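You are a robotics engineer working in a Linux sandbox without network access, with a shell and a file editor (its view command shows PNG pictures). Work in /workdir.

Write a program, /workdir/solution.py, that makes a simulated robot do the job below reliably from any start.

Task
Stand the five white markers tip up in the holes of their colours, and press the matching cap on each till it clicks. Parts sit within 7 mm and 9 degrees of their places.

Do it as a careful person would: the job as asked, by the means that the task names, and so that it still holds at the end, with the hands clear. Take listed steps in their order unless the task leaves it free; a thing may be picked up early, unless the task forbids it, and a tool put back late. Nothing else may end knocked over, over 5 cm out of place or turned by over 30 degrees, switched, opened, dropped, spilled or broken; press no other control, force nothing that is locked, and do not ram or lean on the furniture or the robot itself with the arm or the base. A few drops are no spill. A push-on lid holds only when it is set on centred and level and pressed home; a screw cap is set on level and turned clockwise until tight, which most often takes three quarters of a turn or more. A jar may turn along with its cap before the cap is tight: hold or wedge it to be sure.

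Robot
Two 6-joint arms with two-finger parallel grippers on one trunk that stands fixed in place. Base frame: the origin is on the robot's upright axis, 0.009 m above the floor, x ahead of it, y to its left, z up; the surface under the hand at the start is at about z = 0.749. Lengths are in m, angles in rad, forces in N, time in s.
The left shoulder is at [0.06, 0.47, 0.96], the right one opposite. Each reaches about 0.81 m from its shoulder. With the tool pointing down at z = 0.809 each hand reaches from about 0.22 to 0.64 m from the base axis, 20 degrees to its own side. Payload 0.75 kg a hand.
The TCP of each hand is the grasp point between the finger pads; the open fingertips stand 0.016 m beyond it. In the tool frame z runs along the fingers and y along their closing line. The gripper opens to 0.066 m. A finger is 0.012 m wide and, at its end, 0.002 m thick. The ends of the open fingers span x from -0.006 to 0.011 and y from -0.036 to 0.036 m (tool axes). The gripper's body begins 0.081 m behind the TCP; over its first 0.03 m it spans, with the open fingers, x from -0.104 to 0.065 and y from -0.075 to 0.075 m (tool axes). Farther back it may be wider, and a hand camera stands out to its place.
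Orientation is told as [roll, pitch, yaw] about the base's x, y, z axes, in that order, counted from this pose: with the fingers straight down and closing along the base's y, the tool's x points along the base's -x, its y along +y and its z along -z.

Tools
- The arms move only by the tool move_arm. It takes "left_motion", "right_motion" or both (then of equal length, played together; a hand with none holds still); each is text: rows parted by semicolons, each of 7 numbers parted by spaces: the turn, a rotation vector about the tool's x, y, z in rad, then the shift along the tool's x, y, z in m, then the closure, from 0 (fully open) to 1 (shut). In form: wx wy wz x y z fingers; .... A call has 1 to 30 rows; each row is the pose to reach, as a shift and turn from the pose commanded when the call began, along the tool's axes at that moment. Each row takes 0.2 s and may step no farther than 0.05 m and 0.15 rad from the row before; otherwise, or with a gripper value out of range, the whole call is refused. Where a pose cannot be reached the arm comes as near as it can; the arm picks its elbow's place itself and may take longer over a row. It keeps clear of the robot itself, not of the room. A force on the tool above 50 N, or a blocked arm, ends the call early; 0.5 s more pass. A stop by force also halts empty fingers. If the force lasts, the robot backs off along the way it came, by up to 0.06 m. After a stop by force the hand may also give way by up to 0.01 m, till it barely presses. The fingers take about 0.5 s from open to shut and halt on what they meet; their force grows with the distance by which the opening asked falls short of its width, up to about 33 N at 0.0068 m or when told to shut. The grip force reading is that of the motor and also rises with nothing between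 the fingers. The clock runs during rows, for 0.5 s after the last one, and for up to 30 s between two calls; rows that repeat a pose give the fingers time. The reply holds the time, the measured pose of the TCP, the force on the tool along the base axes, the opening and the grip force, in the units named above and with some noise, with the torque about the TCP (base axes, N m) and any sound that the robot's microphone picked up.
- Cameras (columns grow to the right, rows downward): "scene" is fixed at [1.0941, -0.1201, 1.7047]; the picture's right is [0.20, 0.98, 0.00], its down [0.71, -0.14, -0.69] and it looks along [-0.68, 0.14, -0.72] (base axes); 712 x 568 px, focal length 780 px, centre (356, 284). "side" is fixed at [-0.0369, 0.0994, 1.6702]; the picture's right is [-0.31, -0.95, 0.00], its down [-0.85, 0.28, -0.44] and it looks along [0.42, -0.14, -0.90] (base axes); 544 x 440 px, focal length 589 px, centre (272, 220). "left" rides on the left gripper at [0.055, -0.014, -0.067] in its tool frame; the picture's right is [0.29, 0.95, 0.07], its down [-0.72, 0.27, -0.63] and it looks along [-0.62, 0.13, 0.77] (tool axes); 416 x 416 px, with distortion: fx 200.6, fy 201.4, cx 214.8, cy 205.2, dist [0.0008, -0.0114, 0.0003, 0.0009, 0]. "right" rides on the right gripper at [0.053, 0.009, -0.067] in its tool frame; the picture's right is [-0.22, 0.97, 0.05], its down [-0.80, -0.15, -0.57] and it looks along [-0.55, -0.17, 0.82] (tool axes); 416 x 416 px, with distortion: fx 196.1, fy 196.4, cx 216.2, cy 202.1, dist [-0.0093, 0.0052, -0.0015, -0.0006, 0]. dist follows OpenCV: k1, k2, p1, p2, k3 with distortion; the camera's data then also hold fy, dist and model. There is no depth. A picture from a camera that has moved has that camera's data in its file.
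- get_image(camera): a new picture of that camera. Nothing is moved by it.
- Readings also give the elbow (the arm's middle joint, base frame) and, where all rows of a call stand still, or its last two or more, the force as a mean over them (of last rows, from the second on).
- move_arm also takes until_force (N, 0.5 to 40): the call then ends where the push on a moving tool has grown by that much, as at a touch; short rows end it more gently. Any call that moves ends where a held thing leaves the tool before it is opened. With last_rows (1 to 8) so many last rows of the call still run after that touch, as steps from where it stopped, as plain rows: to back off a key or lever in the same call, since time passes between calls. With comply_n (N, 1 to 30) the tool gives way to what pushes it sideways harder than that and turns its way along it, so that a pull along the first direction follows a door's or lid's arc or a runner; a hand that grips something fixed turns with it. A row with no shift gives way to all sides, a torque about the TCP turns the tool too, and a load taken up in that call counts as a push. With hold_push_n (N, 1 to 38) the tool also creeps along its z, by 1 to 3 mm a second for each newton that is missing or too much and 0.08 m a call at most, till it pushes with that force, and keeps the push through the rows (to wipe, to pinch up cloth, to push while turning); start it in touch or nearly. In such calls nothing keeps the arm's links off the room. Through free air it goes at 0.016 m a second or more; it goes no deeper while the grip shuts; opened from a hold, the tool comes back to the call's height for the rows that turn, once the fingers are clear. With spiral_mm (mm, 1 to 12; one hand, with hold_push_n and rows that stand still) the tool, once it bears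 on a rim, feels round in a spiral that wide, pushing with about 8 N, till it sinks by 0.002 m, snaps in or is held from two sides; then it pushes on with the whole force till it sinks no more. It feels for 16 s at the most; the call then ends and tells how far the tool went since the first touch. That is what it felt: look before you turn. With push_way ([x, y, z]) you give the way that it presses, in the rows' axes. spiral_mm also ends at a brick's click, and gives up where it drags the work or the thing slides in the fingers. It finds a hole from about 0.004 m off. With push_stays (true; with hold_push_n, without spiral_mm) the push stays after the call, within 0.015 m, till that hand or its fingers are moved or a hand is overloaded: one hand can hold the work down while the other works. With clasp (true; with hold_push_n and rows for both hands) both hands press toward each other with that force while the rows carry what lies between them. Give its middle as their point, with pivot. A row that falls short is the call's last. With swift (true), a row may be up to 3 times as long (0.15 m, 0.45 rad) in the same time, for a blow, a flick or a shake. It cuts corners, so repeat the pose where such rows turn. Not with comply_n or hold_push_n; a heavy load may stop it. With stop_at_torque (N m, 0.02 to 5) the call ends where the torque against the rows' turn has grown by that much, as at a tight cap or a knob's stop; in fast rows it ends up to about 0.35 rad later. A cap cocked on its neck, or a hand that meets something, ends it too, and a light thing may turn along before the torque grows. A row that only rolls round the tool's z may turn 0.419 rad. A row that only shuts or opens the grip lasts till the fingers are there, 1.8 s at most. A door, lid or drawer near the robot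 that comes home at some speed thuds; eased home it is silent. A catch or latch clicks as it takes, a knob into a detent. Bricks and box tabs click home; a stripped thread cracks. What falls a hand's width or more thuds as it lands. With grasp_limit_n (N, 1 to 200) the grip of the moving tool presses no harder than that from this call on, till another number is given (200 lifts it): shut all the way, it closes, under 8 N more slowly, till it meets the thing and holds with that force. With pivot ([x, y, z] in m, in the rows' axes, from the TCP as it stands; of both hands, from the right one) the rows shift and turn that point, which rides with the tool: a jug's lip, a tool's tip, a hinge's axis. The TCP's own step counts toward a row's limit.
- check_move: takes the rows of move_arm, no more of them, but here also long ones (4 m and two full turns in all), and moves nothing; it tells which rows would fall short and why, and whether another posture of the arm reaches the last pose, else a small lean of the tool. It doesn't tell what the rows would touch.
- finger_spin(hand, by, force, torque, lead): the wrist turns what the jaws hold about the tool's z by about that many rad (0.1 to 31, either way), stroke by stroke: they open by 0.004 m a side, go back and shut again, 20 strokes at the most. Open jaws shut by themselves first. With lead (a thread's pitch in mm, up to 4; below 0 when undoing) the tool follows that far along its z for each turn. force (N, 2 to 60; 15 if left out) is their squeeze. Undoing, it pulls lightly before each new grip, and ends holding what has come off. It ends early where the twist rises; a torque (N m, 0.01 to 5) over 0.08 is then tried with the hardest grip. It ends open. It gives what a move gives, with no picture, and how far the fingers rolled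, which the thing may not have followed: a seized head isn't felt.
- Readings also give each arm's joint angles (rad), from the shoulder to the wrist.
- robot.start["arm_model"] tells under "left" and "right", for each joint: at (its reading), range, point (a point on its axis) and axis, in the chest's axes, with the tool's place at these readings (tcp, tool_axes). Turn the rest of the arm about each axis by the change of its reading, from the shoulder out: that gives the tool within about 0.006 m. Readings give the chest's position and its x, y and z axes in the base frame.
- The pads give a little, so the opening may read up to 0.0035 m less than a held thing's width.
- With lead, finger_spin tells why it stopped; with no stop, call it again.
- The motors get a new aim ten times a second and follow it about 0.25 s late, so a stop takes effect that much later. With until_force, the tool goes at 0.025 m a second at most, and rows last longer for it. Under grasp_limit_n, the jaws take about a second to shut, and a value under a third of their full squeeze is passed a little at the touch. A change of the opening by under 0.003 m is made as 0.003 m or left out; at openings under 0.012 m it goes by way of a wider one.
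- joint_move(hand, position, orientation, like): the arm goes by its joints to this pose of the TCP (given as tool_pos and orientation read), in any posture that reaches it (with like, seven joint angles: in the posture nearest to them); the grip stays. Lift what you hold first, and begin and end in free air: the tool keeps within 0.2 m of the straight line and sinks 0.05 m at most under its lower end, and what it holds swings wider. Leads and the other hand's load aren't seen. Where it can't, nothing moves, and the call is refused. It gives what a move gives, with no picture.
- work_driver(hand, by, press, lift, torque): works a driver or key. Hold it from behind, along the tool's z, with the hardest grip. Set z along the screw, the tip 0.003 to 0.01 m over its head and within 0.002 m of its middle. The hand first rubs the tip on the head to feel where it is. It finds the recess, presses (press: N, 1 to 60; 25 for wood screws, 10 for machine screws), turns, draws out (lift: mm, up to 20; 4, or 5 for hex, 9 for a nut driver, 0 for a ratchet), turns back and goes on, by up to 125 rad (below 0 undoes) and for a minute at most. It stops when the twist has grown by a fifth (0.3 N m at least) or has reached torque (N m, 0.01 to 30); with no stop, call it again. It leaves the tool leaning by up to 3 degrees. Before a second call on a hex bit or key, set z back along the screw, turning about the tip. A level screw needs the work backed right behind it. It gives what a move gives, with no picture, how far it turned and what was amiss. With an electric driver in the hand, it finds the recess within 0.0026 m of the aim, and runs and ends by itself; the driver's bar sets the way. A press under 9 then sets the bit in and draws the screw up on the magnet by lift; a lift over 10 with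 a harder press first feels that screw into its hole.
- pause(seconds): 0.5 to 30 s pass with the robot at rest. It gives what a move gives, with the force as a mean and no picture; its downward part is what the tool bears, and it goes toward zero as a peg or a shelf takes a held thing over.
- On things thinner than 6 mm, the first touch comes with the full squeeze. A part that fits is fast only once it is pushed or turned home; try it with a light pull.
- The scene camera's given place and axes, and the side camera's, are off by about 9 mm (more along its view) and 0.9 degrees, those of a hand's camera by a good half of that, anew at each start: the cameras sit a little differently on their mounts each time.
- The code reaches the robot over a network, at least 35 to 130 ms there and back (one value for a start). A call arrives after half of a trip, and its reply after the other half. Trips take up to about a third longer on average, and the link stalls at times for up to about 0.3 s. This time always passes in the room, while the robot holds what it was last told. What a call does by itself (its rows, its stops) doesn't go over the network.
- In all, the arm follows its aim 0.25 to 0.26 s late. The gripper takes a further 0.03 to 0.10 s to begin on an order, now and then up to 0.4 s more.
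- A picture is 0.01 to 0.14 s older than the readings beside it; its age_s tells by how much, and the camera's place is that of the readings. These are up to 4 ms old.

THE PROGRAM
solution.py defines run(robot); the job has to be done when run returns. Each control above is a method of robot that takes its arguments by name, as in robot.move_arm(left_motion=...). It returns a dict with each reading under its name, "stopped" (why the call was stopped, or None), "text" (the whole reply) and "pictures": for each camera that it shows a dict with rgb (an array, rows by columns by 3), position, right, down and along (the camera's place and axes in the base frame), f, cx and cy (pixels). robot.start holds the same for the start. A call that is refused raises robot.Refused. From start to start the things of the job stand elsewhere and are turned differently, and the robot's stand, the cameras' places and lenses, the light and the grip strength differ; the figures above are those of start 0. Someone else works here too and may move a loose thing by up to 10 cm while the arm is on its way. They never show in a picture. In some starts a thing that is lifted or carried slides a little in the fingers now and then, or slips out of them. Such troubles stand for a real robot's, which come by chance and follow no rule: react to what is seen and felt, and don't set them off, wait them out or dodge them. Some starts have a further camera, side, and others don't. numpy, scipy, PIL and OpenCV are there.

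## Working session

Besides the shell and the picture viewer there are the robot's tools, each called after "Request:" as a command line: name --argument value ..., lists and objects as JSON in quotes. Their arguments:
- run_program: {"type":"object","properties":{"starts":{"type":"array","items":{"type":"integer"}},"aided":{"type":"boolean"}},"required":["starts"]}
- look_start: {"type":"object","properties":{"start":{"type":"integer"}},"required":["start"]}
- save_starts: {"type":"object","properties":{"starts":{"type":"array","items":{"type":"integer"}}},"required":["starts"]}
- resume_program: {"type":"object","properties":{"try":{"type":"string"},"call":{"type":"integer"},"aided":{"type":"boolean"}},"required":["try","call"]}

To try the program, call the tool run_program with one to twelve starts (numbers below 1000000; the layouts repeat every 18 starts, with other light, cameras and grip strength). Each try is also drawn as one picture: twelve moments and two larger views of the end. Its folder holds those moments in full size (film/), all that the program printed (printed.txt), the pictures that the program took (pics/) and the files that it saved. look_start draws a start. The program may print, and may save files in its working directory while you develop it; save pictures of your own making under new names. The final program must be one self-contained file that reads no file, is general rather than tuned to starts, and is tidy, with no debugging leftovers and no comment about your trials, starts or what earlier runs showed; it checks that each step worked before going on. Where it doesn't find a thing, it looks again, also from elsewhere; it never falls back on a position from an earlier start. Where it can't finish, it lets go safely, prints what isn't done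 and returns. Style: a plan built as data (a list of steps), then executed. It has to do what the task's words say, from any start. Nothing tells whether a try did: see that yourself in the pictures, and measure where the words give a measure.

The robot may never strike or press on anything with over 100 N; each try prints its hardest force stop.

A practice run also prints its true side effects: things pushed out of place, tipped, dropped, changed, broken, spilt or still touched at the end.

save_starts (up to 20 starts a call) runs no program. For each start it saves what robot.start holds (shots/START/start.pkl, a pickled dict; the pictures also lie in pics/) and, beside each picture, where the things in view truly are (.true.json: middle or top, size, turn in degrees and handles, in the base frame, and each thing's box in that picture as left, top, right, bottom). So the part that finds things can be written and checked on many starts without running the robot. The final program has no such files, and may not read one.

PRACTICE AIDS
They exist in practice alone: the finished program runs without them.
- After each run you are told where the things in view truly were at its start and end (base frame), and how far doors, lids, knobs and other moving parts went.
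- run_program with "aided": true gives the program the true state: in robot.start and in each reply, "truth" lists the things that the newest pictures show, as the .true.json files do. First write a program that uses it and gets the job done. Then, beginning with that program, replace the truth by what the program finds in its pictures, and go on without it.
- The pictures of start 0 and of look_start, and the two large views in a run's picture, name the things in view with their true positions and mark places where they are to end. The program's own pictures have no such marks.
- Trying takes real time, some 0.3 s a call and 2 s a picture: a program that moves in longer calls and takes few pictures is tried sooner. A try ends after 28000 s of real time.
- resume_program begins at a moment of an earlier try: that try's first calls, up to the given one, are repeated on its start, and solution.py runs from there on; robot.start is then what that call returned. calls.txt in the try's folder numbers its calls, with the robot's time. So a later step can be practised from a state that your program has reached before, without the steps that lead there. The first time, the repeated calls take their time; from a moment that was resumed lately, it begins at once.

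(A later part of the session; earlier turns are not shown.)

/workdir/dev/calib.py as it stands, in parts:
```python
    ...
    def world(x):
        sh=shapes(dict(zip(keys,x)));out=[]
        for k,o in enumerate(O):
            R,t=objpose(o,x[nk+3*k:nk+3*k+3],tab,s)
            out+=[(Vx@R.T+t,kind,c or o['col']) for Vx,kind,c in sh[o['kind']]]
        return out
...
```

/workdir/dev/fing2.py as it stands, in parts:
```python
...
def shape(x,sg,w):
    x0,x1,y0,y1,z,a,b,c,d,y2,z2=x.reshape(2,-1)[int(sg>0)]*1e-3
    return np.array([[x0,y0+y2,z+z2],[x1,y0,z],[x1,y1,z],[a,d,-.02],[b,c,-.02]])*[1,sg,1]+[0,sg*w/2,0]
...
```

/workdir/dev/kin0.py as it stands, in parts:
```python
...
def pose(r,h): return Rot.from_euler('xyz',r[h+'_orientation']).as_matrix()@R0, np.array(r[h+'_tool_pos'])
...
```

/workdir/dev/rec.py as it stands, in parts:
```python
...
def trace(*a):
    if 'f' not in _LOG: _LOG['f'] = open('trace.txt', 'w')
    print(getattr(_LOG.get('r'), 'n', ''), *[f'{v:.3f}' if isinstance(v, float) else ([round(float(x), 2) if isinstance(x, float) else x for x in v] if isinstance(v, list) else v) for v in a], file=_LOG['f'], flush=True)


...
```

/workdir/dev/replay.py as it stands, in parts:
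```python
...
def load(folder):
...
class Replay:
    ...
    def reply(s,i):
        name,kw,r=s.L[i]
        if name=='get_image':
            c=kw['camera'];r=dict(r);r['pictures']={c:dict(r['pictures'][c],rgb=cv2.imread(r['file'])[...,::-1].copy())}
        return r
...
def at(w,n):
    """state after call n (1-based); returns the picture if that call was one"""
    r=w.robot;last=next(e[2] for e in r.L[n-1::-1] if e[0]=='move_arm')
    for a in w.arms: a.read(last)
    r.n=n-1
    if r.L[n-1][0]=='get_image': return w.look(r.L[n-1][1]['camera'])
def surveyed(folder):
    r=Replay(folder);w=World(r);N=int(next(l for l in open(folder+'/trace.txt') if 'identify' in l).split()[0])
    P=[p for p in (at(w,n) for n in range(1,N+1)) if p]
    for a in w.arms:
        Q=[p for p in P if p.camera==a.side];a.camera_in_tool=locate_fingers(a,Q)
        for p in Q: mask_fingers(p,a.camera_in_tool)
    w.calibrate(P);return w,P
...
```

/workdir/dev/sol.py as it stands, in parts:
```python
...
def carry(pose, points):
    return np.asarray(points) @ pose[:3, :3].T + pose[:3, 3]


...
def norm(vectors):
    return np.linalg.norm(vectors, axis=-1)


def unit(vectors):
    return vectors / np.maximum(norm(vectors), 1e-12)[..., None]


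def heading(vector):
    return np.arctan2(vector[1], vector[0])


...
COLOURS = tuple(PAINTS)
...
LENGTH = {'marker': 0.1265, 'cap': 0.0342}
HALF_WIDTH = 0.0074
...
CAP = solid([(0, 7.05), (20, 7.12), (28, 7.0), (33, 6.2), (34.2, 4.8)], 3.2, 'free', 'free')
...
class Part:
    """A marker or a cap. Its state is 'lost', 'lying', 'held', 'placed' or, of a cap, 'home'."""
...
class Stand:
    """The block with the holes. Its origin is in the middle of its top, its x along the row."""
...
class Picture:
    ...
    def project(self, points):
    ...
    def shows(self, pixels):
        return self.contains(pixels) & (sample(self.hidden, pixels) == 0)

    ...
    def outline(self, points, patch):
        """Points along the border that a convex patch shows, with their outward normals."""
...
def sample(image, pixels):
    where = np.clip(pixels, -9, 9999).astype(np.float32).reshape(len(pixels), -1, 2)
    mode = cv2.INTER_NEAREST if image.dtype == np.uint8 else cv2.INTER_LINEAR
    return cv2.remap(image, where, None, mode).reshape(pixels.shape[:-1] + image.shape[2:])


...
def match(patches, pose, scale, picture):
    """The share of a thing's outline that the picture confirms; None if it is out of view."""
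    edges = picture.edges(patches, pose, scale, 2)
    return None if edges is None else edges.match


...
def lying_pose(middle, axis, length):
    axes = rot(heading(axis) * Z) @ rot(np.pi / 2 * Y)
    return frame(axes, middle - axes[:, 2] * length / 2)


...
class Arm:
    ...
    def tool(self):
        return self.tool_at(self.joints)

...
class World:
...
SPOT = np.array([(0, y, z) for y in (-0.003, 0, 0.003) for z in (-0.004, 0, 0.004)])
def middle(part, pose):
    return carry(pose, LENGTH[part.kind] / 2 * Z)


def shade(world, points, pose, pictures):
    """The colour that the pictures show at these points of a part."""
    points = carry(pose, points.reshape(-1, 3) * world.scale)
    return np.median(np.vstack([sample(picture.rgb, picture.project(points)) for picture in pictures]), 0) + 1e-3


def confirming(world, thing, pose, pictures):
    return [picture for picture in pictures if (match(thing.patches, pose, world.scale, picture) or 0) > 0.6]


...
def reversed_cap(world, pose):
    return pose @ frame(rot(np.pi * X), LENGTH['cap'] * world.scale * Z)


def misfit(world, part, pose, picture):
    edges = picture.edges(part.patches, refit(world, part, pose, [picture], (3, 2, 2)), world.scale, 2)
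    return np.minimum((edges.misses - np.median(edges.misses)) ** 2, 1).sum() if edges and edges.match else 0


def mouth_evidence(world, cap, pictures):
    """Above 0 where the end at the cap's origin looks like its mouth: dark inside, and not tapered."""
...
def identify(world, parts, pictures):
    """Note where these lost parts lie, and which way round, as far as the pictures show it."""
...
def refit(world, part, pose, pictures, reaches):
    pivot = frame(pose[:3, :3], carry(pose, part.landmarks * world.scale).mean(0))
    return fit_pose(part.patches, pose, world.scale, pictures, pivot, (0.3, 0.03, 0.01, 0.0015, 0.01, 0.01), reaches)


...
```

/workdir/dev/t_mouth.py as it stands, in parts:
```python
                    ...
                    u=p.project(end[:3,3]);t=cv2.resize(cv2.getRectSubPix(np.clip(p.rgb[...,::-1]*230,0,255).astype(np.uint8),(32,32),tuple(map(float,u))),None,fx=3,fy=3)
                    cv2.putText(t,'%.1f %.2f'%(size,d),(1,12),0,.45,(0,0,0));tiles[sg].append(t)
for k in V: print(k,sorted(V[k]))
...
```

View /workdir/dev/v.png

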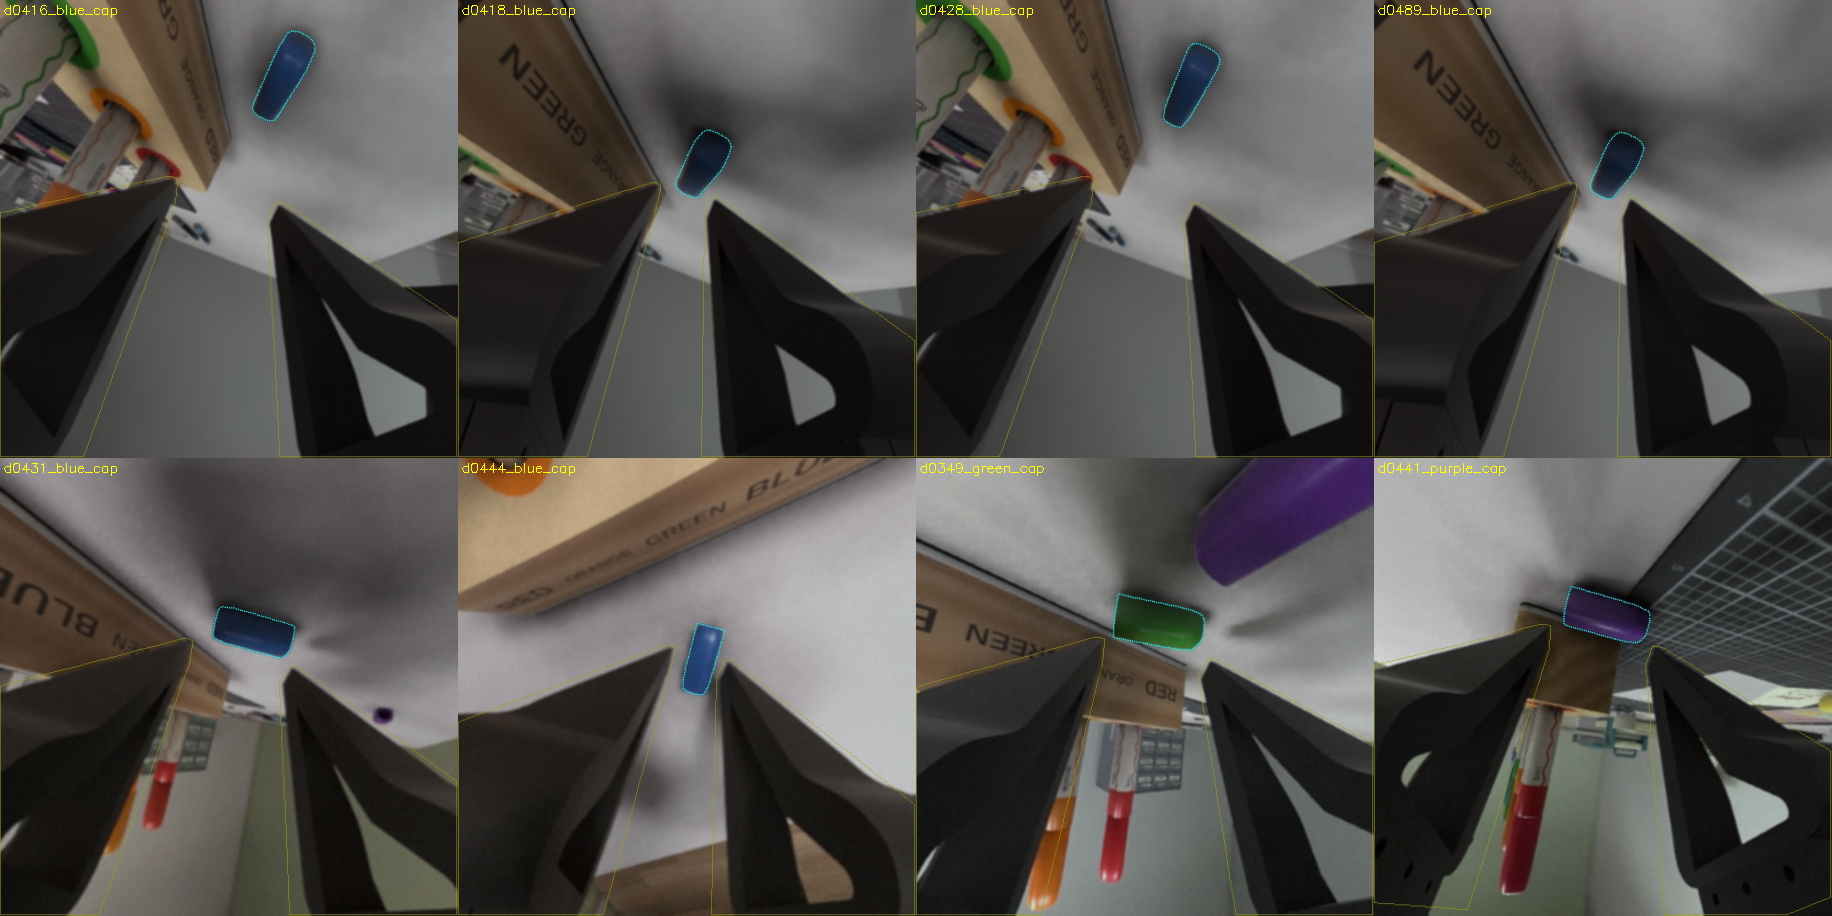

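Request:
save_starts --starts '[109,110,111,112,113,114,115,116,117,118,119,120,121]'

```text
shots/109: start.pkl, pics/000_scene.true.json, pics/000_right.true.json, pics/000_left.true.json, pics/000_side.true.json
shots/110: start.pkl, pics/000_scene.true.json, pics/000_right.true.json, pics/000_left.true.json, pics/000_side.true.json
shots/111: start.pkl, pics/000_scene.true.json, pics/000_right.true.json, pics/000_left.true.json, pics/000_side.true.json
shots/112: start.pkl, pics/000_scene.true.json, pics/000_right.true.json, pics/000_left.true.json, pics/000_side.true.json
shots/113: start.pkl, pics/000_scene.true.json, pics/000_right.true.json, pics/000_left.true.json, pics/000_side.true.json
shots/114: start.pkl, pics/000_scene.true.json, pics/000_right.true.json, pics/000_left.true.json, pics/000_side.true.json
shots/115: start.pkl, pics/000_scene.true.json, pics/000_right.true.json, pics/000_left.true.json, pics/000_side.true.json
shots/116: start.pkl, pics/000_scene.true.json, pics/000_right.true.json, pics/000_left.true.json, pics/000_side.true.json
shots/117: start.pkl, pics/000_scene.true.json, pics/000_right.true.json, pics/000_left.true.json, pics/000_side.true.json
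shots/118: start.pkl, pics/000_scene.true.json, pics/000_right.true.json, pics/000_left.true.json, pics/000_side.true.json
shots/119: start.pkl, pics/000_scene.true.json, pics/000_right.true.json, pics/000_left.true.json, pics/000_side.true.json
shots/120: start.pkl, pics/000_scene.true.json, pics/000_right.true.json, pics/000_left.true.json, pics/000_side.true.json
shots/121: start.pkl, pics/000_scene.true.json, pics/000_right.true.json, pics/000_left.true.json, pics/000_side.true.json
```

```bash
cd /workdir && cat >> dev/replay.py <<'E'
import json
def truth(folder):
    s=folder.rstrip('/').split('start')[-1];T={}
    for f in glob.glob(f'/workdir/shots/{s}/pics/*.true.json'): T.update({t['name']:t for t in json.load(open(f))['things']})
    return T
def cached(folder):
    """world after the survey, and the call numbers of its pictures"""
    f=folder+'/world.pkl'
    if not os.path.exists(f):
        w,P=surveyed(folder)
        for parts in (w.markers,w.caps): identify(w,parts.values(),P)
        pickle.dump(dict(err={n:c.errors for n,c in w.cameras.items()},cit=[a.camera_in_tool for a in w.arms],w={k:getattr(w,k) for k in 'whites insets table scale paints'.split()},order=w.stand.order,stand=w.stand.pose,parts=[p.pose for p in w.parts]),open(f,'wb'))
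    d=pickle.load(open(f,'rb'));w=World(Replay(folder));w.__dict__.update(d['w']);w.calibrated=True
    for n,c in w.cameras.items(): c.errors=d['err'][n]
    for a,c in zip(w.arms,d['cit']): a.camera_in_tool=c
    w.stand=Stand(d['order']);w.stand.pose=d['stand']
    for p,q in zip(w.parts,d['parts']): p.pose,p.state=q,'lying'
    N=int(next(l for l in open(folder+'/trace.txt') if 'identify' in l).split()[0])
    return w,[n for n in range(1,N+1) if w.robot.L[n-1][0]=='get_image']
E
cat > dev/ds.py <<'E'
# dataset of (run, call, colour, true pose, kind) for lying caps
from replay import *
out=[]
for f in sorted(glob.glob('/workdir/runs/01[1-3]_start*')):
    w,N=cached(f);T=truth(f);P=[at(w,n) for n in N];ev=[];true={}
    for c,cap in w.caps.items():
        t=T.get(c+' marker cap')
        if t is None or cap.pose is None: ev.append('?');continue
        if np.cos(heading(cap.pose[:3,2])-np.radians(t['yaw']))<0: cap.pose=reversed_cap(w,cap.pose)
        true[c]=cap.pose
        V=confirming(w,cap,cap.pose,P);ev.append(round(mouth_evidence(w,cap,V)))
        out+=[(f,n,c,cap.pose,'survey') for n,p in zip(N,P) if p in V]
    L=[l.split() for l in open(f+'/trace.txt')];k=0
    for i,t in enumerate(L):
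        if t[1]=='take' and t[3]=='cap':
            n=int(t[0]);c=t[2];cap=w.caps[c];p=at(w,n);a=w.cameras[p.camera];tool=a.tool
            rise=tool[2,3]-w.table
            tip=carry(tool,(0.0024,0,0.010));mid=np.r_[tip[:2],w.table+HALF_WIDTH*w.scale]
            cand=[refit(w,cap,lying_pose(mid,ax,LENGTH['cap']),[p],(12,8,4,2,2)) for ax in (-tool[:3,0],tool[:3,1])]
            m=[match(cap.patches,q,w.scale,p) or 0 for q in cand];q=cand[np.argmax(m)]
            if max(m)<.3: out.append((f,n,c,q,'absent'));continue
            nxt=next((u[1] if u[1]!='HEARD' else u[-1] for u in L[i+2:] if u[1] in('FAILED','HEARD') or u[1]=='plan'),'')
            if c in true and norm(middle(cap,q)-middle(cap,true[c]))<.012 and abs(q[:3,2]@true[c][:3,2])>.9: d=true[c][:3,2]
            elif nxt=='snap': d=-tool[:3,0]
            else: out.append((f,n,c,q,'unknown'));continue
            if q[:3,2]@d<0: q=refit(w,cap,reversed_cap(w,q),[p],(3,2,2))
            out.append((f,n,c,q,'hover' if rise>.055 else 'close'));k+=1
    print(f[-12:],ev,k,flush=True)
pickle.dump(out,open('/workdir/dev/ds.pkl','wb'));print(Counter(o[-1] for o in out))
E
cd dev && time python ds.py
```

```text
011_start111 [59, 25, 20, 36, 25] 14
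011_start114 [-50, -32, -35, -51, -32] 20
011_start118 [30, 51, 3, 26, 14] 4
011_start121 [-10, -3, -51, -34, -12] 16
012_start109 [43, 36, 56, 51, 55] 14
012_start112 [38, 46, 17, 24, 52] 14
012_start118 [22, 41, 4, 27, 25] 16
012_start119 [39, 70, 16, 21, -31] 16
013_start110 [-63, -38, -86, -39, -74] 14
013_start113 [120, 16, 42, 5, 95] 10
013_start115 [33, 43, 39, 10, -6] 14
013_start116 [22, 28, 21, 89, 88] 23
013_start117 [24, 39, 32, 68, 42] 23
013_start120 [-27, -54, -37, -48, -29] 18
Counter({'survey': 935, 'hover': 110, 'close': 106, 'absent': 3, 'unknown': 3})
real	3m23.201s
user	3m17.029s
sys	0m13.695s
```

```bash
cd /workdir/dev && python - <<'E'
from replay import *
for f in sorted(glob.glob('/workdir/runs/01[1-3]_start*')):
    w,N=cached(f);T=truth(f)
    print(f[-12:],[(int(T[n]['yaw']),int(np.degrees(heading(p.pose[:3,2]))),int(1e3*norm(middle(p,p.pose)[:2]-T[n]['centre'][:2]))) for p in w.parts for n in [p.colour+(' marker cap' if p.kind=='cap' else ' brush marker')] if n in T])
E
```

```text
011_start111 [(-174, -84, 2), (-71, 18, 2), (-93, -3, 3), (-85, 4, 3), (-84, 6, 3), (139, 138, 4), (3, 4, 4), (-180, 179, 3), (-40, -41, 3), (-151, -150, 2)]
011_start114 [(-98, -7, 4), (-92, -1, 5), (90, -179, 0), (-179, -88, 3), (82, 172, 0), (-23, 157, 1), (86, -93, 3), (70, -109, 2), (99, -81, 3), (111, -68, 1)]
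011_start118 [(96, -174, 3), (-94, -3, 4), (-76, 13, 3), (104, -165, 4), (-170, -79, 3), (140, 140, 3), (-97, -96, 4), (-169, -169, 5), (2, 1, 3), (118, 118, 3)]
011_start121 [(75, 164, 2), (-172, -82, 1), (-93, -3, 2), (-90, 0, 3), (96, -174, 1), (-43, 137, 0), (-14, 166, 1), (-76, 103, 1), (-112, 68, 1), (29, -150, 1)]
012_start109 [(-3, 87, 4), (103, -167, 5), (96, -174, 5), (-106, -15, 4), (108, -162, 6), (-147, -146, 3), (-41, -40, 4), (63, 63, 4), (-113, -112, 4), (105, 103, 5)]
012_start112 [(-95, -5, 2), (-85, 5, 1), (-86, 4, 2), (-84, 6, 3), (-161, -71, 0), (-48, -48, 2), (179, 178, 2), (-146, -146, 1), (-146, -146, 1), (-132, -132, 1)]
012_start118 [(96, -174, 3), (-94, -3, 3), (-76, 12, 2), (104, -165, 3), (-170, -80, 2), (140, 140, 1), (-97, -96, 3), (-169, -169, 4), (2, 1, 2), (118, 118, 2)]
012_start119 [(-95, -4, 5), (-84, 5, 5), (160, -109, 5), (104, -165, 5), (82, 172, 6), (81, 81, 6), (85, 85, 5), (50, 50, 4), (-155, -154, 5), (174, 13, 4)]
013_start110 [(-85, 5, 7), (82, 171, 4), (8, 97, 6), (-99, -8, 7), (-70, 20, 7), (-90, 90, 6), (-35, 144, 4), (-54, 125, 4), (159, -20, 6), (10, -170, 5)]
013_start113 [(-91, 0, 0), (97, -173, 1), (-84, 5, 2), (-95, -4, 2), (-3, 87, 1), (24, 24, 1), (-78, -78, 2), (84, 83, 1), (104, 103, 0), (63, 62, 1)]
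013_start115 [(10, 100, 5), (-100, -9, 6), (-74, 16, 6), (-103, -12, 6), (99, -171, 3), (73, 73, 5), (-149, -149, 4), (-83, -82, 5), (-147, -146, 4), (-178, 12, 5)]
013_start116 [(84, 173, 5), (-64, 26, 4), (-105, -14, 3), (162, -108, 5), (93, -176, 4), (-155, -154, 5), (145, 145, 4), (18, 18, 4), (-97, -95, 4), (-91, -89, 4)]
013_start117 [(82, 171, 1), (-92, -2, 0), (-79, 10, 1), (-76, 13, 0), (-31, 58, 0), (63, 63, 1), (33, 32, 0), (-103, -103, 1), (-105, -104, 2), (111, 110, 1)]
013_start120 [(91, -178, 2), (-90, 0, 6), (80, 169, 3), (-91, 0, 4), (174, -95, 1), (-84, 95, 3), (128, -51, 3), (153, -27, 4), (135, -45, 3), (-98, 81, 3)]
```

```bash
cd /workdir/dev && sed -i '/if np.cos(heading(cap.pose/d' ds.py && python ds.py | tail -1 && cat > t_m2.py <<'E'
from replay import *
import random
D=pickle.load(open('ds.pkl','rb'));R=[]
for f in sorted({d[0] for d in D}):
    w,_=cached(f);last=None
    for _,n,c,pose,kind in sorted((d for d in D if d[0]==f),key=lambda d:d[1]):
        if kind in('absent','unknown'): continue
        if n!=last: p=at(w,n);last=n
        u=p.project(middle(w.caps[c],pose)).astype(int);lo=np.clip(u-70,0,None);q=copy.copy(p)
        raw=w.robot.reply(n-1)['pictures'][p.camera]['rgb']
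        for k in('rgb','labels','hidden','greys'): setattr(q,k,getattr(p,k)[lo[1]:lo[1]+140,lo[0]:lo[0]+140].copy())
        q.lens=p.lens.copy();q.lens[:2,2]-=lo;q.size=np.array(q.rgb.shape[1::-1])
        R.append((f[-12:],n,c,pose,kind,q,w.scale,w.table))
pickle.dump(R,open('crops.pkl','wb'))
E
python t_m2.py && cat > t_m3.py <<'E'
from replay import *
import random
R=pickle.load(open('crops.pkl','rb'));random.seed(int(sys.argv[2]));random.shuffle(R);T={1:[],-1:[]}
class W: pass
w=W()
for f,n,c,pose,kind,p,w.scale,w.table in R:
    if kind not in sys.argv[1]: continue
    for sg,end in((1,pose),(-1,reversed_cap(w,pose))):
        s=p.eye-end[:3,3];size=-unit(s)@end[:3,2]*.011*p.lens[0,0]/norm(s)
        if size>3.5 and p.shows(p.project(end[None,:3,3])).all():
            d=shade(w,np.zeros(3),end,[p]).max()/shade(w,SPOT+.017*Z,end,[p]).max()
            u=p.project(end[:3,3]);k=int(max(24,.035*p.lens[0,0]/norm(s)));t=cv2.resize(cv2.getRectSubPix(np.clip(p.rgb[...,::-1]**.7*230,0,255).astype(np.uint8),(k,k),tuple(map(float,u))),(100,100))
            cv2.putText(t,'%.1f %.2f'%(size,d),(1,12),0,.45,(0,255,255));T[sg].append(t)
print({k:len(v) for k,v in T.items()})
rows=[]
for k in T:
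    t=T[k][:64];t+=[t[0]*0]*(64-len(t));rows+=[np.hstack(t[i:i+16]) for i in range(0,64,16)]
cv2.imwrite('/workdir/dev/v.png',np.vstack(rows))
E
rm -f v.png; python t_m3.py "hover close" 1
```

```text
Counter({'survey': 949, 'hover': 110, 'close': 106, 'absent': 3, 'unknown': 3})
{1: 22, -1: 16}
```

View /workdir/dev/v.png

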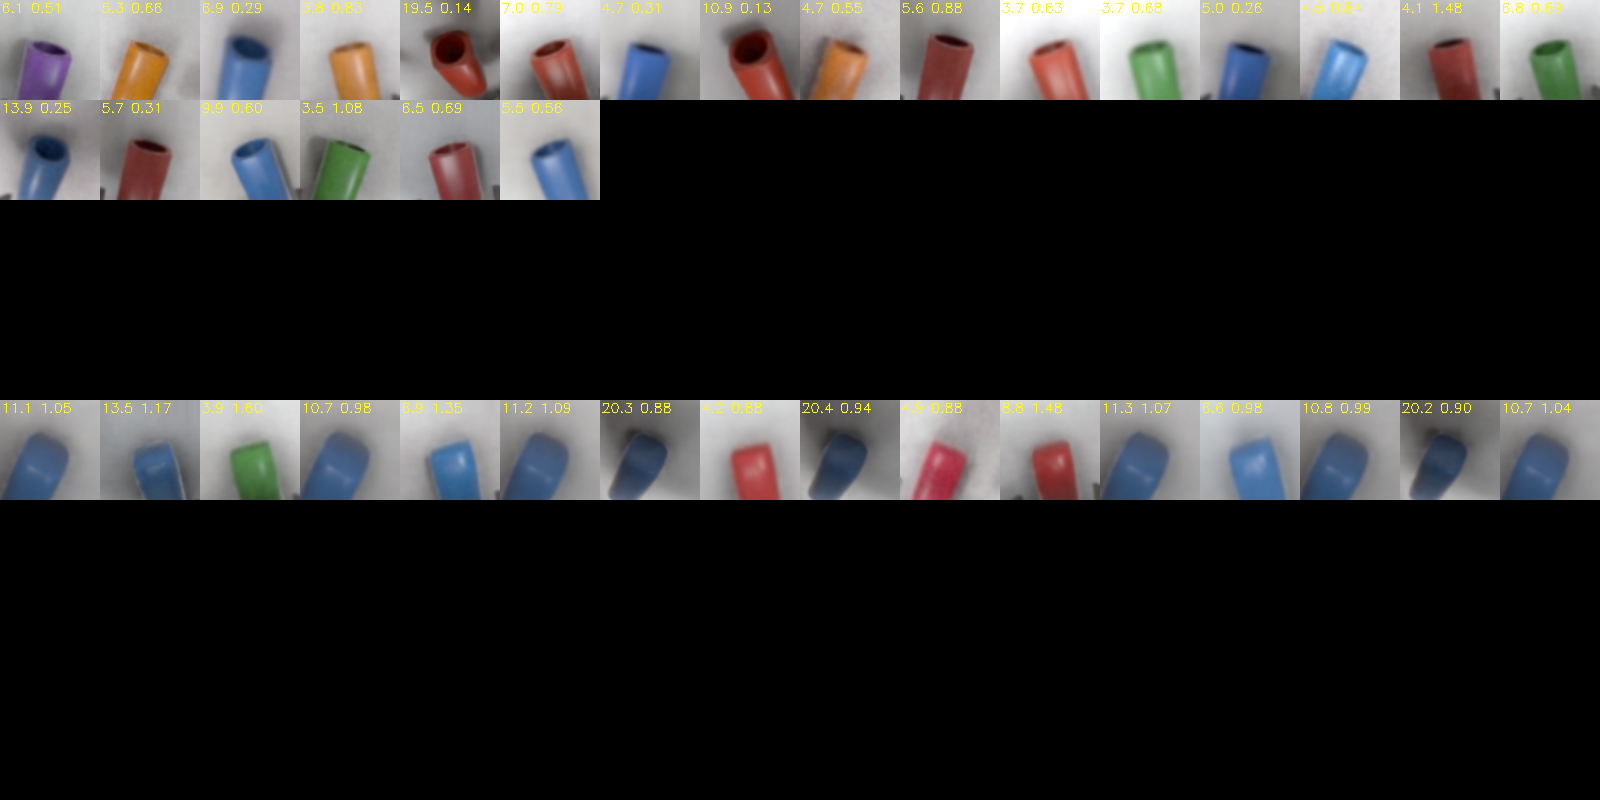

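```bash
cd /workdir/dev && cat > t_m4.py <<'E'
from replay import *
R=pickle.load(open('crops.pkl','rb'));F=[]
class W: pass
w=W()
for f,n,c,pose,kind,p,w.scale,w.table in R:
    for sg,end in((1,pose),(-1,reversed_cap(w,pose))):
        s=p.eye-end[:3,3];size=-unit(s)@end[:3,2]*.011*p.lens[0,0]/norm(s)
        if size>2 and p.shows(p.project(carry(end,np.outer((0,.02),Z)))).all():
            up=unit(s-end[:3,2]*(s@end[:3,2]))
            line=end[:3,3]+np.outer(np.linspace(-.004,.006,11),up)
            u=p.project(line);d=unit(u[-1]-u[0]);u=np.linspace(u[0]-1.5*d,u[-1],15)
            v=sample(p.rgb,u);body=sample(p.rgb,p.project(carry(end,SPOT+.015*Z)+.007*up));b=np.median(body,0);b2=np.percentile(body,20,axis=0)
            F.append((sg,size,kind=='survey',v.max(1).min()/b.max(),v.min(1).min()/b.min(),v.sum(1).min()/b.sum(),v.sum(1).min()/b2.sum(),v.min(1).min()/b2.min(),(v.min(1).min()-b2.min())/b2.sum(),COLOURS.index(c)))
F=np.array(F);np.set_printoptions(precision=2)
for lo,hi in((2,3),(3,4),(4,5),(5,7),(7,30)):
    print('size',lo,hi)
    for k,name in enumerate('max min sum sum2 min2 dmin'.split()):
        G=F[(F[:,1]>lo)&(F[:,1]<=hi)];a,b=G[G[:,0]>0,3+k],G[G[:,0]<0,3+k]
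        print('  ',name,len(a),np.percentile(a,[0,50,90,97,100]),len(b),np.percentile(b,[0,3,10,50,100]),'auc %.3f'%np.mean(a[:,None]<b))
E
python t_m4.py; rm -f v.png; python t_m3.py survey 1
```

```text
size 2 3
   max 86 [0.1  0.37 0.57 0.73 1.1 ] 76 [0.04 0.48 0.53 0.68 0.94] auc 0.916
   min 86 [0.02 0.3  0.7  1.07 1.73] 76 [0.07 0.47 0.54 0.83 5.75] auc 0.903
   sum 86 [0.07 0.37 0.58 0.85 1.39] 76 [0.05 0.51 0.56 0.76 1.12] auc 0.919
   sum2 86 [0.08 0.44 0.78 1.03 1.44] 76 [0.05 0.53 0.6  0.85 1.35] auc 0.897
   min2 86 [0.02 0.41 0.99 1.49 2.64] 76 [ 0.08  0.53  0.62  1.   18.37] auc 0.872
   dmin 86 [-0.21 -0.11 -0.    0.06  0.18] 76 [-0.12 -0.1  -0.08  0.    0.14] auc 0.863
size 3 4
   max 69 [0.08 0.27 0.51 0.63 0.73] 73 [0.42 0.43 0.47 0.59 1.53] auc 0.936
   min 69 [0.   0.12 0.47 0.71 1.08] 73 [0.35 0.41 0.52 0.78 3.35] auc 0.959
   sum 69 [0.06 0.22 0.52 0.66 0.8 ] 73 [0.44 0.48 0.5  0.65 1.63] auc 0.951
   sum2 69 [0.06 0.26 0.57 0.72 0.87] 73 [0.46 0.5  0.55 0.76 1.88] auc 0.953
   min2 69 [0.   0.15 0.56 0.91 1.49] 73 [0.4  0.44 0.58 0.87 5.36] auc 0.948
   dmin 69 [-0.24 -0.16 -0.08 -0.02  0.05] 73 [-0.16 -0.12 -0.09 -0.02  0.22] auc 0.936
size 4 5
   max 72 [0.09 0.22 0.39 0.43 0.77] 57 [0.35 0.37 0.43 0.52 0.87] auc 0.975
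   min 72 [0.   0.07 0.25 0.36 1.05] 57 [ 0.4   0.43  0.51  0.71 12.58] auc 0.987
   sum 72 [0.06 0.17 0.35 0.4  0.83] 57 [0.4  0.41 0.47 0.59 1.01] auc 0.986
   sum2 72 [0.07 0.2  0.37 0.46 0.9 ] 57 [0.41 0.44 0.5  0.62 1.05] auc 0.984
   min2 72 [0.   0.08 0.32 0.47 1.3 ] 57 [ 0.46  0.46  0.55  0.78 26.37] auc 0.985
   dmin 72 [-0.26 -0.17 -0.09 -0.05  0.03] 57 [-0.13 -0.12 -0.09 -0.04  0.06] auc 0.956
size 5 7
   max 41 [0.1  0.24 0.46 0.66 0.69] 31 [0.36 0.38 0.4  0.48 1.27] auc 0.902
   min 41 [0.   0.05 0.29 0.62 1.21] 31 [ 0.44  0.48  0.55  0.79 11.39] auc 0.965
   sum 41 [0.06 0.19 0.41 0.65 0.69] 31 [0.42 0.44 0.46 0.59 1.44] auc 0.929
   sum2 41 [0.07 0.22 0.45 0.71 0.75] 31 [0.43 0.46 0.48 0.63  nan] auc 0.935
   min2 41 [0.   0.06 0.32 0.76 1.77] 31 [0.48 0.49 0.57 0.86  nan] auc 0.956
   dmin 41 [-0.23 -0.17 -0.11 -0.05  0.04] 31 [-0.11 -0.1  -0.08 -0.02   nan] auc 0.963
size 7 30
   max 5 [0.06 0.18 0.68 0.73 0.75] 13 [0.38 0.4  0.45 0.97 1.44] auc 0.846
   min 5 [0.   0.05 0.53 0.56 0.57] 13 [0.47 0.48 0.49 1.48 1.59] auc 0.908
   sum 5 [0.04 0.13 0.64 0.66 0.68] 13 [0.46 0.46 0.47 1.22 1.61] auc 0.846
   sum2 5 [0.04 0.15 0.67 0.71 0.73] 13 [0.47 0.49 0.53 1.31 1.66] auc 0.846
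   min2 5 [0.   0.06 0.58 0.59 0.6 ] 13 [0.54 0.55 0.57 1.53 1.66] auc 0.938
   dmin 5 [-0.18 -0.11 -0.05 -0.05 -0.05] 13 [-0.1  -0.1  -0.1   0.1   0.12] auc 0.846
{1: 141, -1: 127}/workdir/dev/t_m4.py:13: RuntimeWarning: divide by zero encountered in scalar divide
  F.append((sg,size,kind=='survey',v.max(1).min()/b.max(),v.min(1).min()/b.min(),v.sum(1).min()/b.sum(),v.sum(1).min()/b2.sum(),v.min(1).min()/b2.min(),(v.min(1).min()-b2.min())/b2.sum(),COLOURS.index(c)))
numpy/lib/_function_base_impl.py:4671: RuntimeWarning: invalid value encountered in subtract
  diff_b_a = subtract(b, a)
```

View /workdir/dev/v.png

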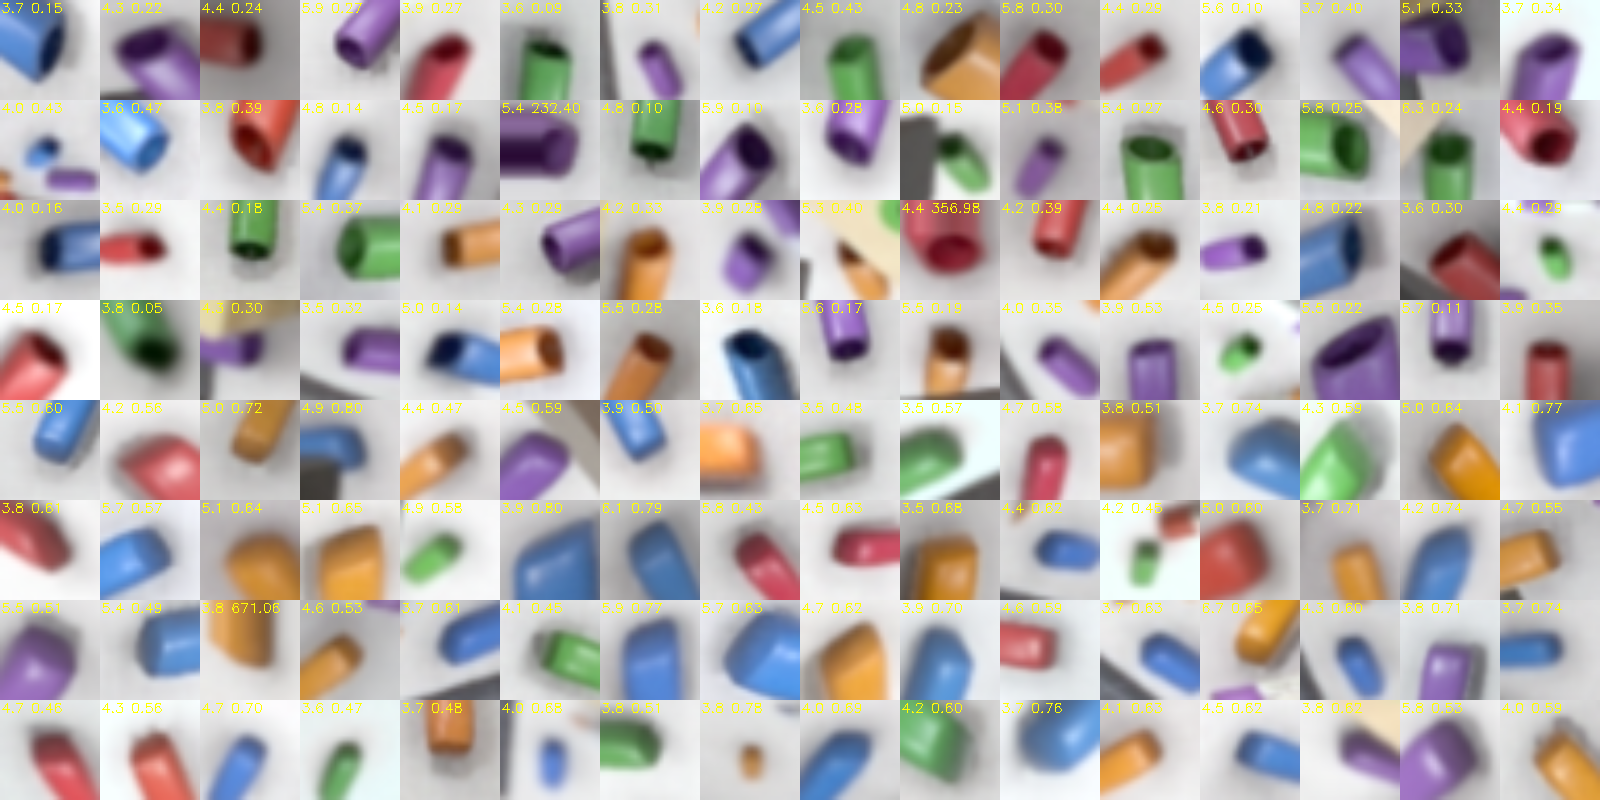

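```bash
cd /workdir/dev && cat > t_m5.py <<'E'
from replay import *
R=pickle.load(open('crops.pkl','rb'));F={}
class W: pass
w=W();np.set_printoptions(precision=2)
for f,n,c,pose,kind,p,w.scale,w.table in R:
    cap=Part('cap',c);d=norm(p.eye-pose[:3,3])
    e=misfit(w,cap,reversed_cap(w,pose),p)-misfit(w,cap,pose,p)
    F.setdefault(kind if kind!='survey' else 'near' if d<.25 else 'mid' if d<.5 else 'far',[]).append(e)
for k,v in F.items(): print(k,len(v),np.percentile(v,[0,2,10,50,90]),np.mean(np.array(v)>0))
print('ratio by distance')
G=[]
for f,n,c,pose,kind,p,w.scale,w.table in R:
    for sg,end in((1,pose),(-1,reversed_cap(w,pose))):
        s=p.eye-end[:3,3];size=-unit(s)@end[:3,2]*.011*p.lens[0,0]/norm(s)
        if size>2.5 and p.shows(p.project(carry(end,np.outer((-.004,.02),Z)))).all():
            up=unit(s-end[:3,2]*(s@end[:3,2]))
            u=p.project(end[:3,3]+np.outer(np.linspace(-.004,.006,11),up));d=unit(u[-1]-u[0]);u=np.linspace(u[0]-1.5*d,u[-1],15)
            v=sample(p.rgb,u);b=np.median(sample(p.rgb,p.project(carry(end,SPOT+.015*Z)+.007*up)),0)
            r=(v.min(1).min()+.005)/(b.min()+.005)
            G.append((sg,size,norm(s),r,v.sum(1).min()/b.sum(),-unit(s)@end[:3,2]))
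            if (sg>0)!=(r<.42) and size>3: print(f,n,c,kind,np.array(G[-1]),b)
E
python t_m5.py; cat > t_m6.py <<'E'
from replay import *
R=pickle.load(open('crops.pkl','rb'));np.set_printoptions(precision=2)
class W: pass
w=W()
for f,n,c,pose,kind,p,w.scale,w.table in R:
    if kind=='survey': continue
    cap=Part('cap',c);m=match(cap.patches,pose,w.scale,p)
    if m<.75:
        b=p.outline(carry(pose,CAP.points*w.scale),CAP);u=p.project(b[0])
        v=sample(p.rgb,u-2*b[1]);hsv=cv2.cvtColor(v[None],cv2.COLOR_RGB2HSV)[0];o=cv2.cvtColor(sample(p.rgb,u+2.5*b[1])[None],cv2.COLOR_RGB2HSV)[0]
        print(f,n,c,kind,'%.2f'%m,*np.percentile(hsv,[5,50,95],axis=0).T,'out',*np.percentile(o,[5,50,95],axis=0).T[1:])
E
python t_m6.py
```

```text
far 182 [-4.72 -1.99 -0.7   0.36  2.36] 0.6758241758241759
near 202 [-4.66 -3.84 -1.63  2.66  9.28] 0.7920792079207921
mid 565 [-4.51 -2.39 -0.97  0.66  3.37] 0.7150442477876107
hover 110 [-2.72 -1.01  2.33  8.09 12.66] 0.9727272727272728
close 106 [-10.    -0.89   4.    12.35  19.88] 0.9622641509433962
ratio by distance
011_start111 3 orange survey [-1.    3.75  0.89  0.36  0.47  0.41] [0.88 0.49 0.26]
011_start111 294 blue hover [1.   5.51 0.14 0.63 0.57 0.3 ] [0.24 0.42 0.71]
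011_start111 296 blue close [1.   9.9  0.1  0.58 0.57 0.38] [0.16 0.32 0.57]
011_start121 444 blue close [1.   4.5  0.11 1.05 0.83 0.25] [0.14 0.38 0.64]
012_start109 33 green survey [-1.    4.06  0.22  0.41  0.45  0.43] [0.41 0.74 0.35]
012_start109 376 orange close [1.   5.34 0.08 1.2  0.69 0.2 ] [0.75 0.41 0.09]
012_start112 435 red hover [1.   3.2  0.13 0.72 0.63 0.18] [0.64 0.3  0.31]
012_start112 437 red close [1.   6.53 0.09 0.61 0.66 0.25] [0.41 0.16 0.17]
013_start110 9 green survey [1.   3.65 0.26 0.55 0.53 0.46] [0.33 0.68 0.29]
013_start110 55 green survey [1.   4.01 0.28 0.45 0.41 0.45] [0.37 0.75 0.32]
013_start110 317 orange close [1.   3.28 0.09 0.82 0.75 0.15] [0.91 0.53 0.31]
013_start113 12 green survey [-1.    3.35  0.51  0.4   0.44  0.94] [0.47 0.64 0.45]
013_start113 17 green survey [-1.    3.27  0.51  0.42  0.44  0.92] [0.45 0.67 0.41]
013_start113 40 purple survey [1.   3.85 0.23 0.5  0.51 0.41] [0.4  0.24 0.58]
013_start115 43 red survey [1.   3.07 0.47 0.48 0.54 0.67] [0.65 0.19 0.23]
013_start116 281 orange close [1.   3.84 0.11 1.08 0.8  0.22] [0.72 0.43 0.19]
013_start116 312 green hover [1.   3.65 0.15 0.69 0.66 0.28] [0.29 0.56 0.26]
013_start116 314 green close [1.   6.77 0.11 0.54 0.6  0.38] [0.16 0.34 0.14]
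013_start117 251 red hover [1.   3.74 0.13 0.63 0.61 0.23] [0.67 0.29 0.23]
013_start117 257 red close [1.   7.04 0.09 0.54 0.68 0.3 ] [0.28 0.08 0.04]
011_start114 291 green close 0.46 [112.89 117.63 121.52] [0.19 0.42 0.5 ] [0.19 0.28 0.43] out [0.01 0.04 0.2 ] [0.13 0.35 0.56]
012_start112 593 blue close 0.74 [213.65 216.17 218.35] [0.16 0.43 0.56] [0.34 0.41 0.51] out [0.04 0.08 0.12] [0.22 0.33 0.53]
013_start110 347 green hover 0.75 [ 99.63 108.27 112.74] [0.29 0.47 0.61] [0.24 0.34 0.48] out [0.01 0.03 0.08] [0.18 0.57 0.76]
013_start110 349 green close 0.62 [ 88.03 107.83 113.04] [0.3  0.48 0.58] [0.17 0.3  0.59] out [0.01 0.03 0.11] [0.16 0.52 0.87]
013_start115 381 blue close 0.71 [213.37 215.02 225.27] [0.06 0.54 0.67] [0.38 0.5  0.6 ] out [0.02 0.03 0.22] [0.3  0.48 0.63]
013_start115 441 purple close 0.61 [263.77 269.11 273.85] [0.38 0.5  0.66] [0.13 0.29 0.55] out [0.02 0.18 0.59] [0.03 0.15 0.47]
013_start116 322 green close 0.68 [108.96 111.48 114.56] [0.21 0.46 0.54] [0.22 0.37 0.48] out [0.   0.02 0.09] [0.37 0.53 0.78]
013_start117 416 blue hover 0.69 [216.89 219.59 252.83] [0.11 0.44 0.6 ] [0.23 0.36 0.44] out [0.01 0.02 0.04] [0.29 0.44 0.52]
013_start117 428 blue hover 0.69 [217.34 219.8  243.46] [0.13 0.43 0.57] [0.23 0.32 0.42] out [0.01 0.02 0.04] [0.28 0.42 0.53]
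013_start117 486 blue hover 0.62 [217.17 220.51 263.49] [0.09 0.42 0.59] [0.22 0.33 0.43] out [0.01 0.02 0.04] [0.21 0.43 0.51]
013_start117 489 blue close 0.37 [218.05 220.95 339.64] [0.04 0.35 0.53] [0.13 0.27 0.51] out [0.01 0.02 0.05] [0.14 0.41 0.8 ]
013_start117 499 blue hover 0.71 [216.92 220.12 249.4 ] [0.12 0.42 0.58] [0.25 0.36 0.45] out [0.01 0.02 0.04] [0.29 0.46 0.61]
013_start117 501 blue close 0.38 [217.93 220.72 341.45] [0.05 0.35 0.51] [0.12 0.26 0.53] out [0.   0.02 0.06] [0.12 0.39 0.79]
013_start117 511 blue hover 0.71 [216.94 220.05 260.78] [0.07 0.42 0.6 ] [0.25 0.35 0.45] out [0.01 0.02 0.04] [0.25 0.46 0.58]
013_start117 515 blue close 0.41 [218.08 220.75 310.42] [0.05 0.32 0.52] [0.13 0.27 0.57] out [0.   0.02 0.06] [0.12 0.43 0.84]
013_start117 525 blue hover 0.70 [217.08 220.4  263.05] [0.09 0.42 0.57] [0.25 0.35 0.44] out [0.01 0.02 0.03] [0.27 0.46 0.57]
013_start120 431 blue close 0.58 [219.24 221.35 226.8 ] [0.4  0.47 0.52] [0.15 0.27 0.57] out [0.01 0.02 0.07] [0.16 0.7  0.89]
```

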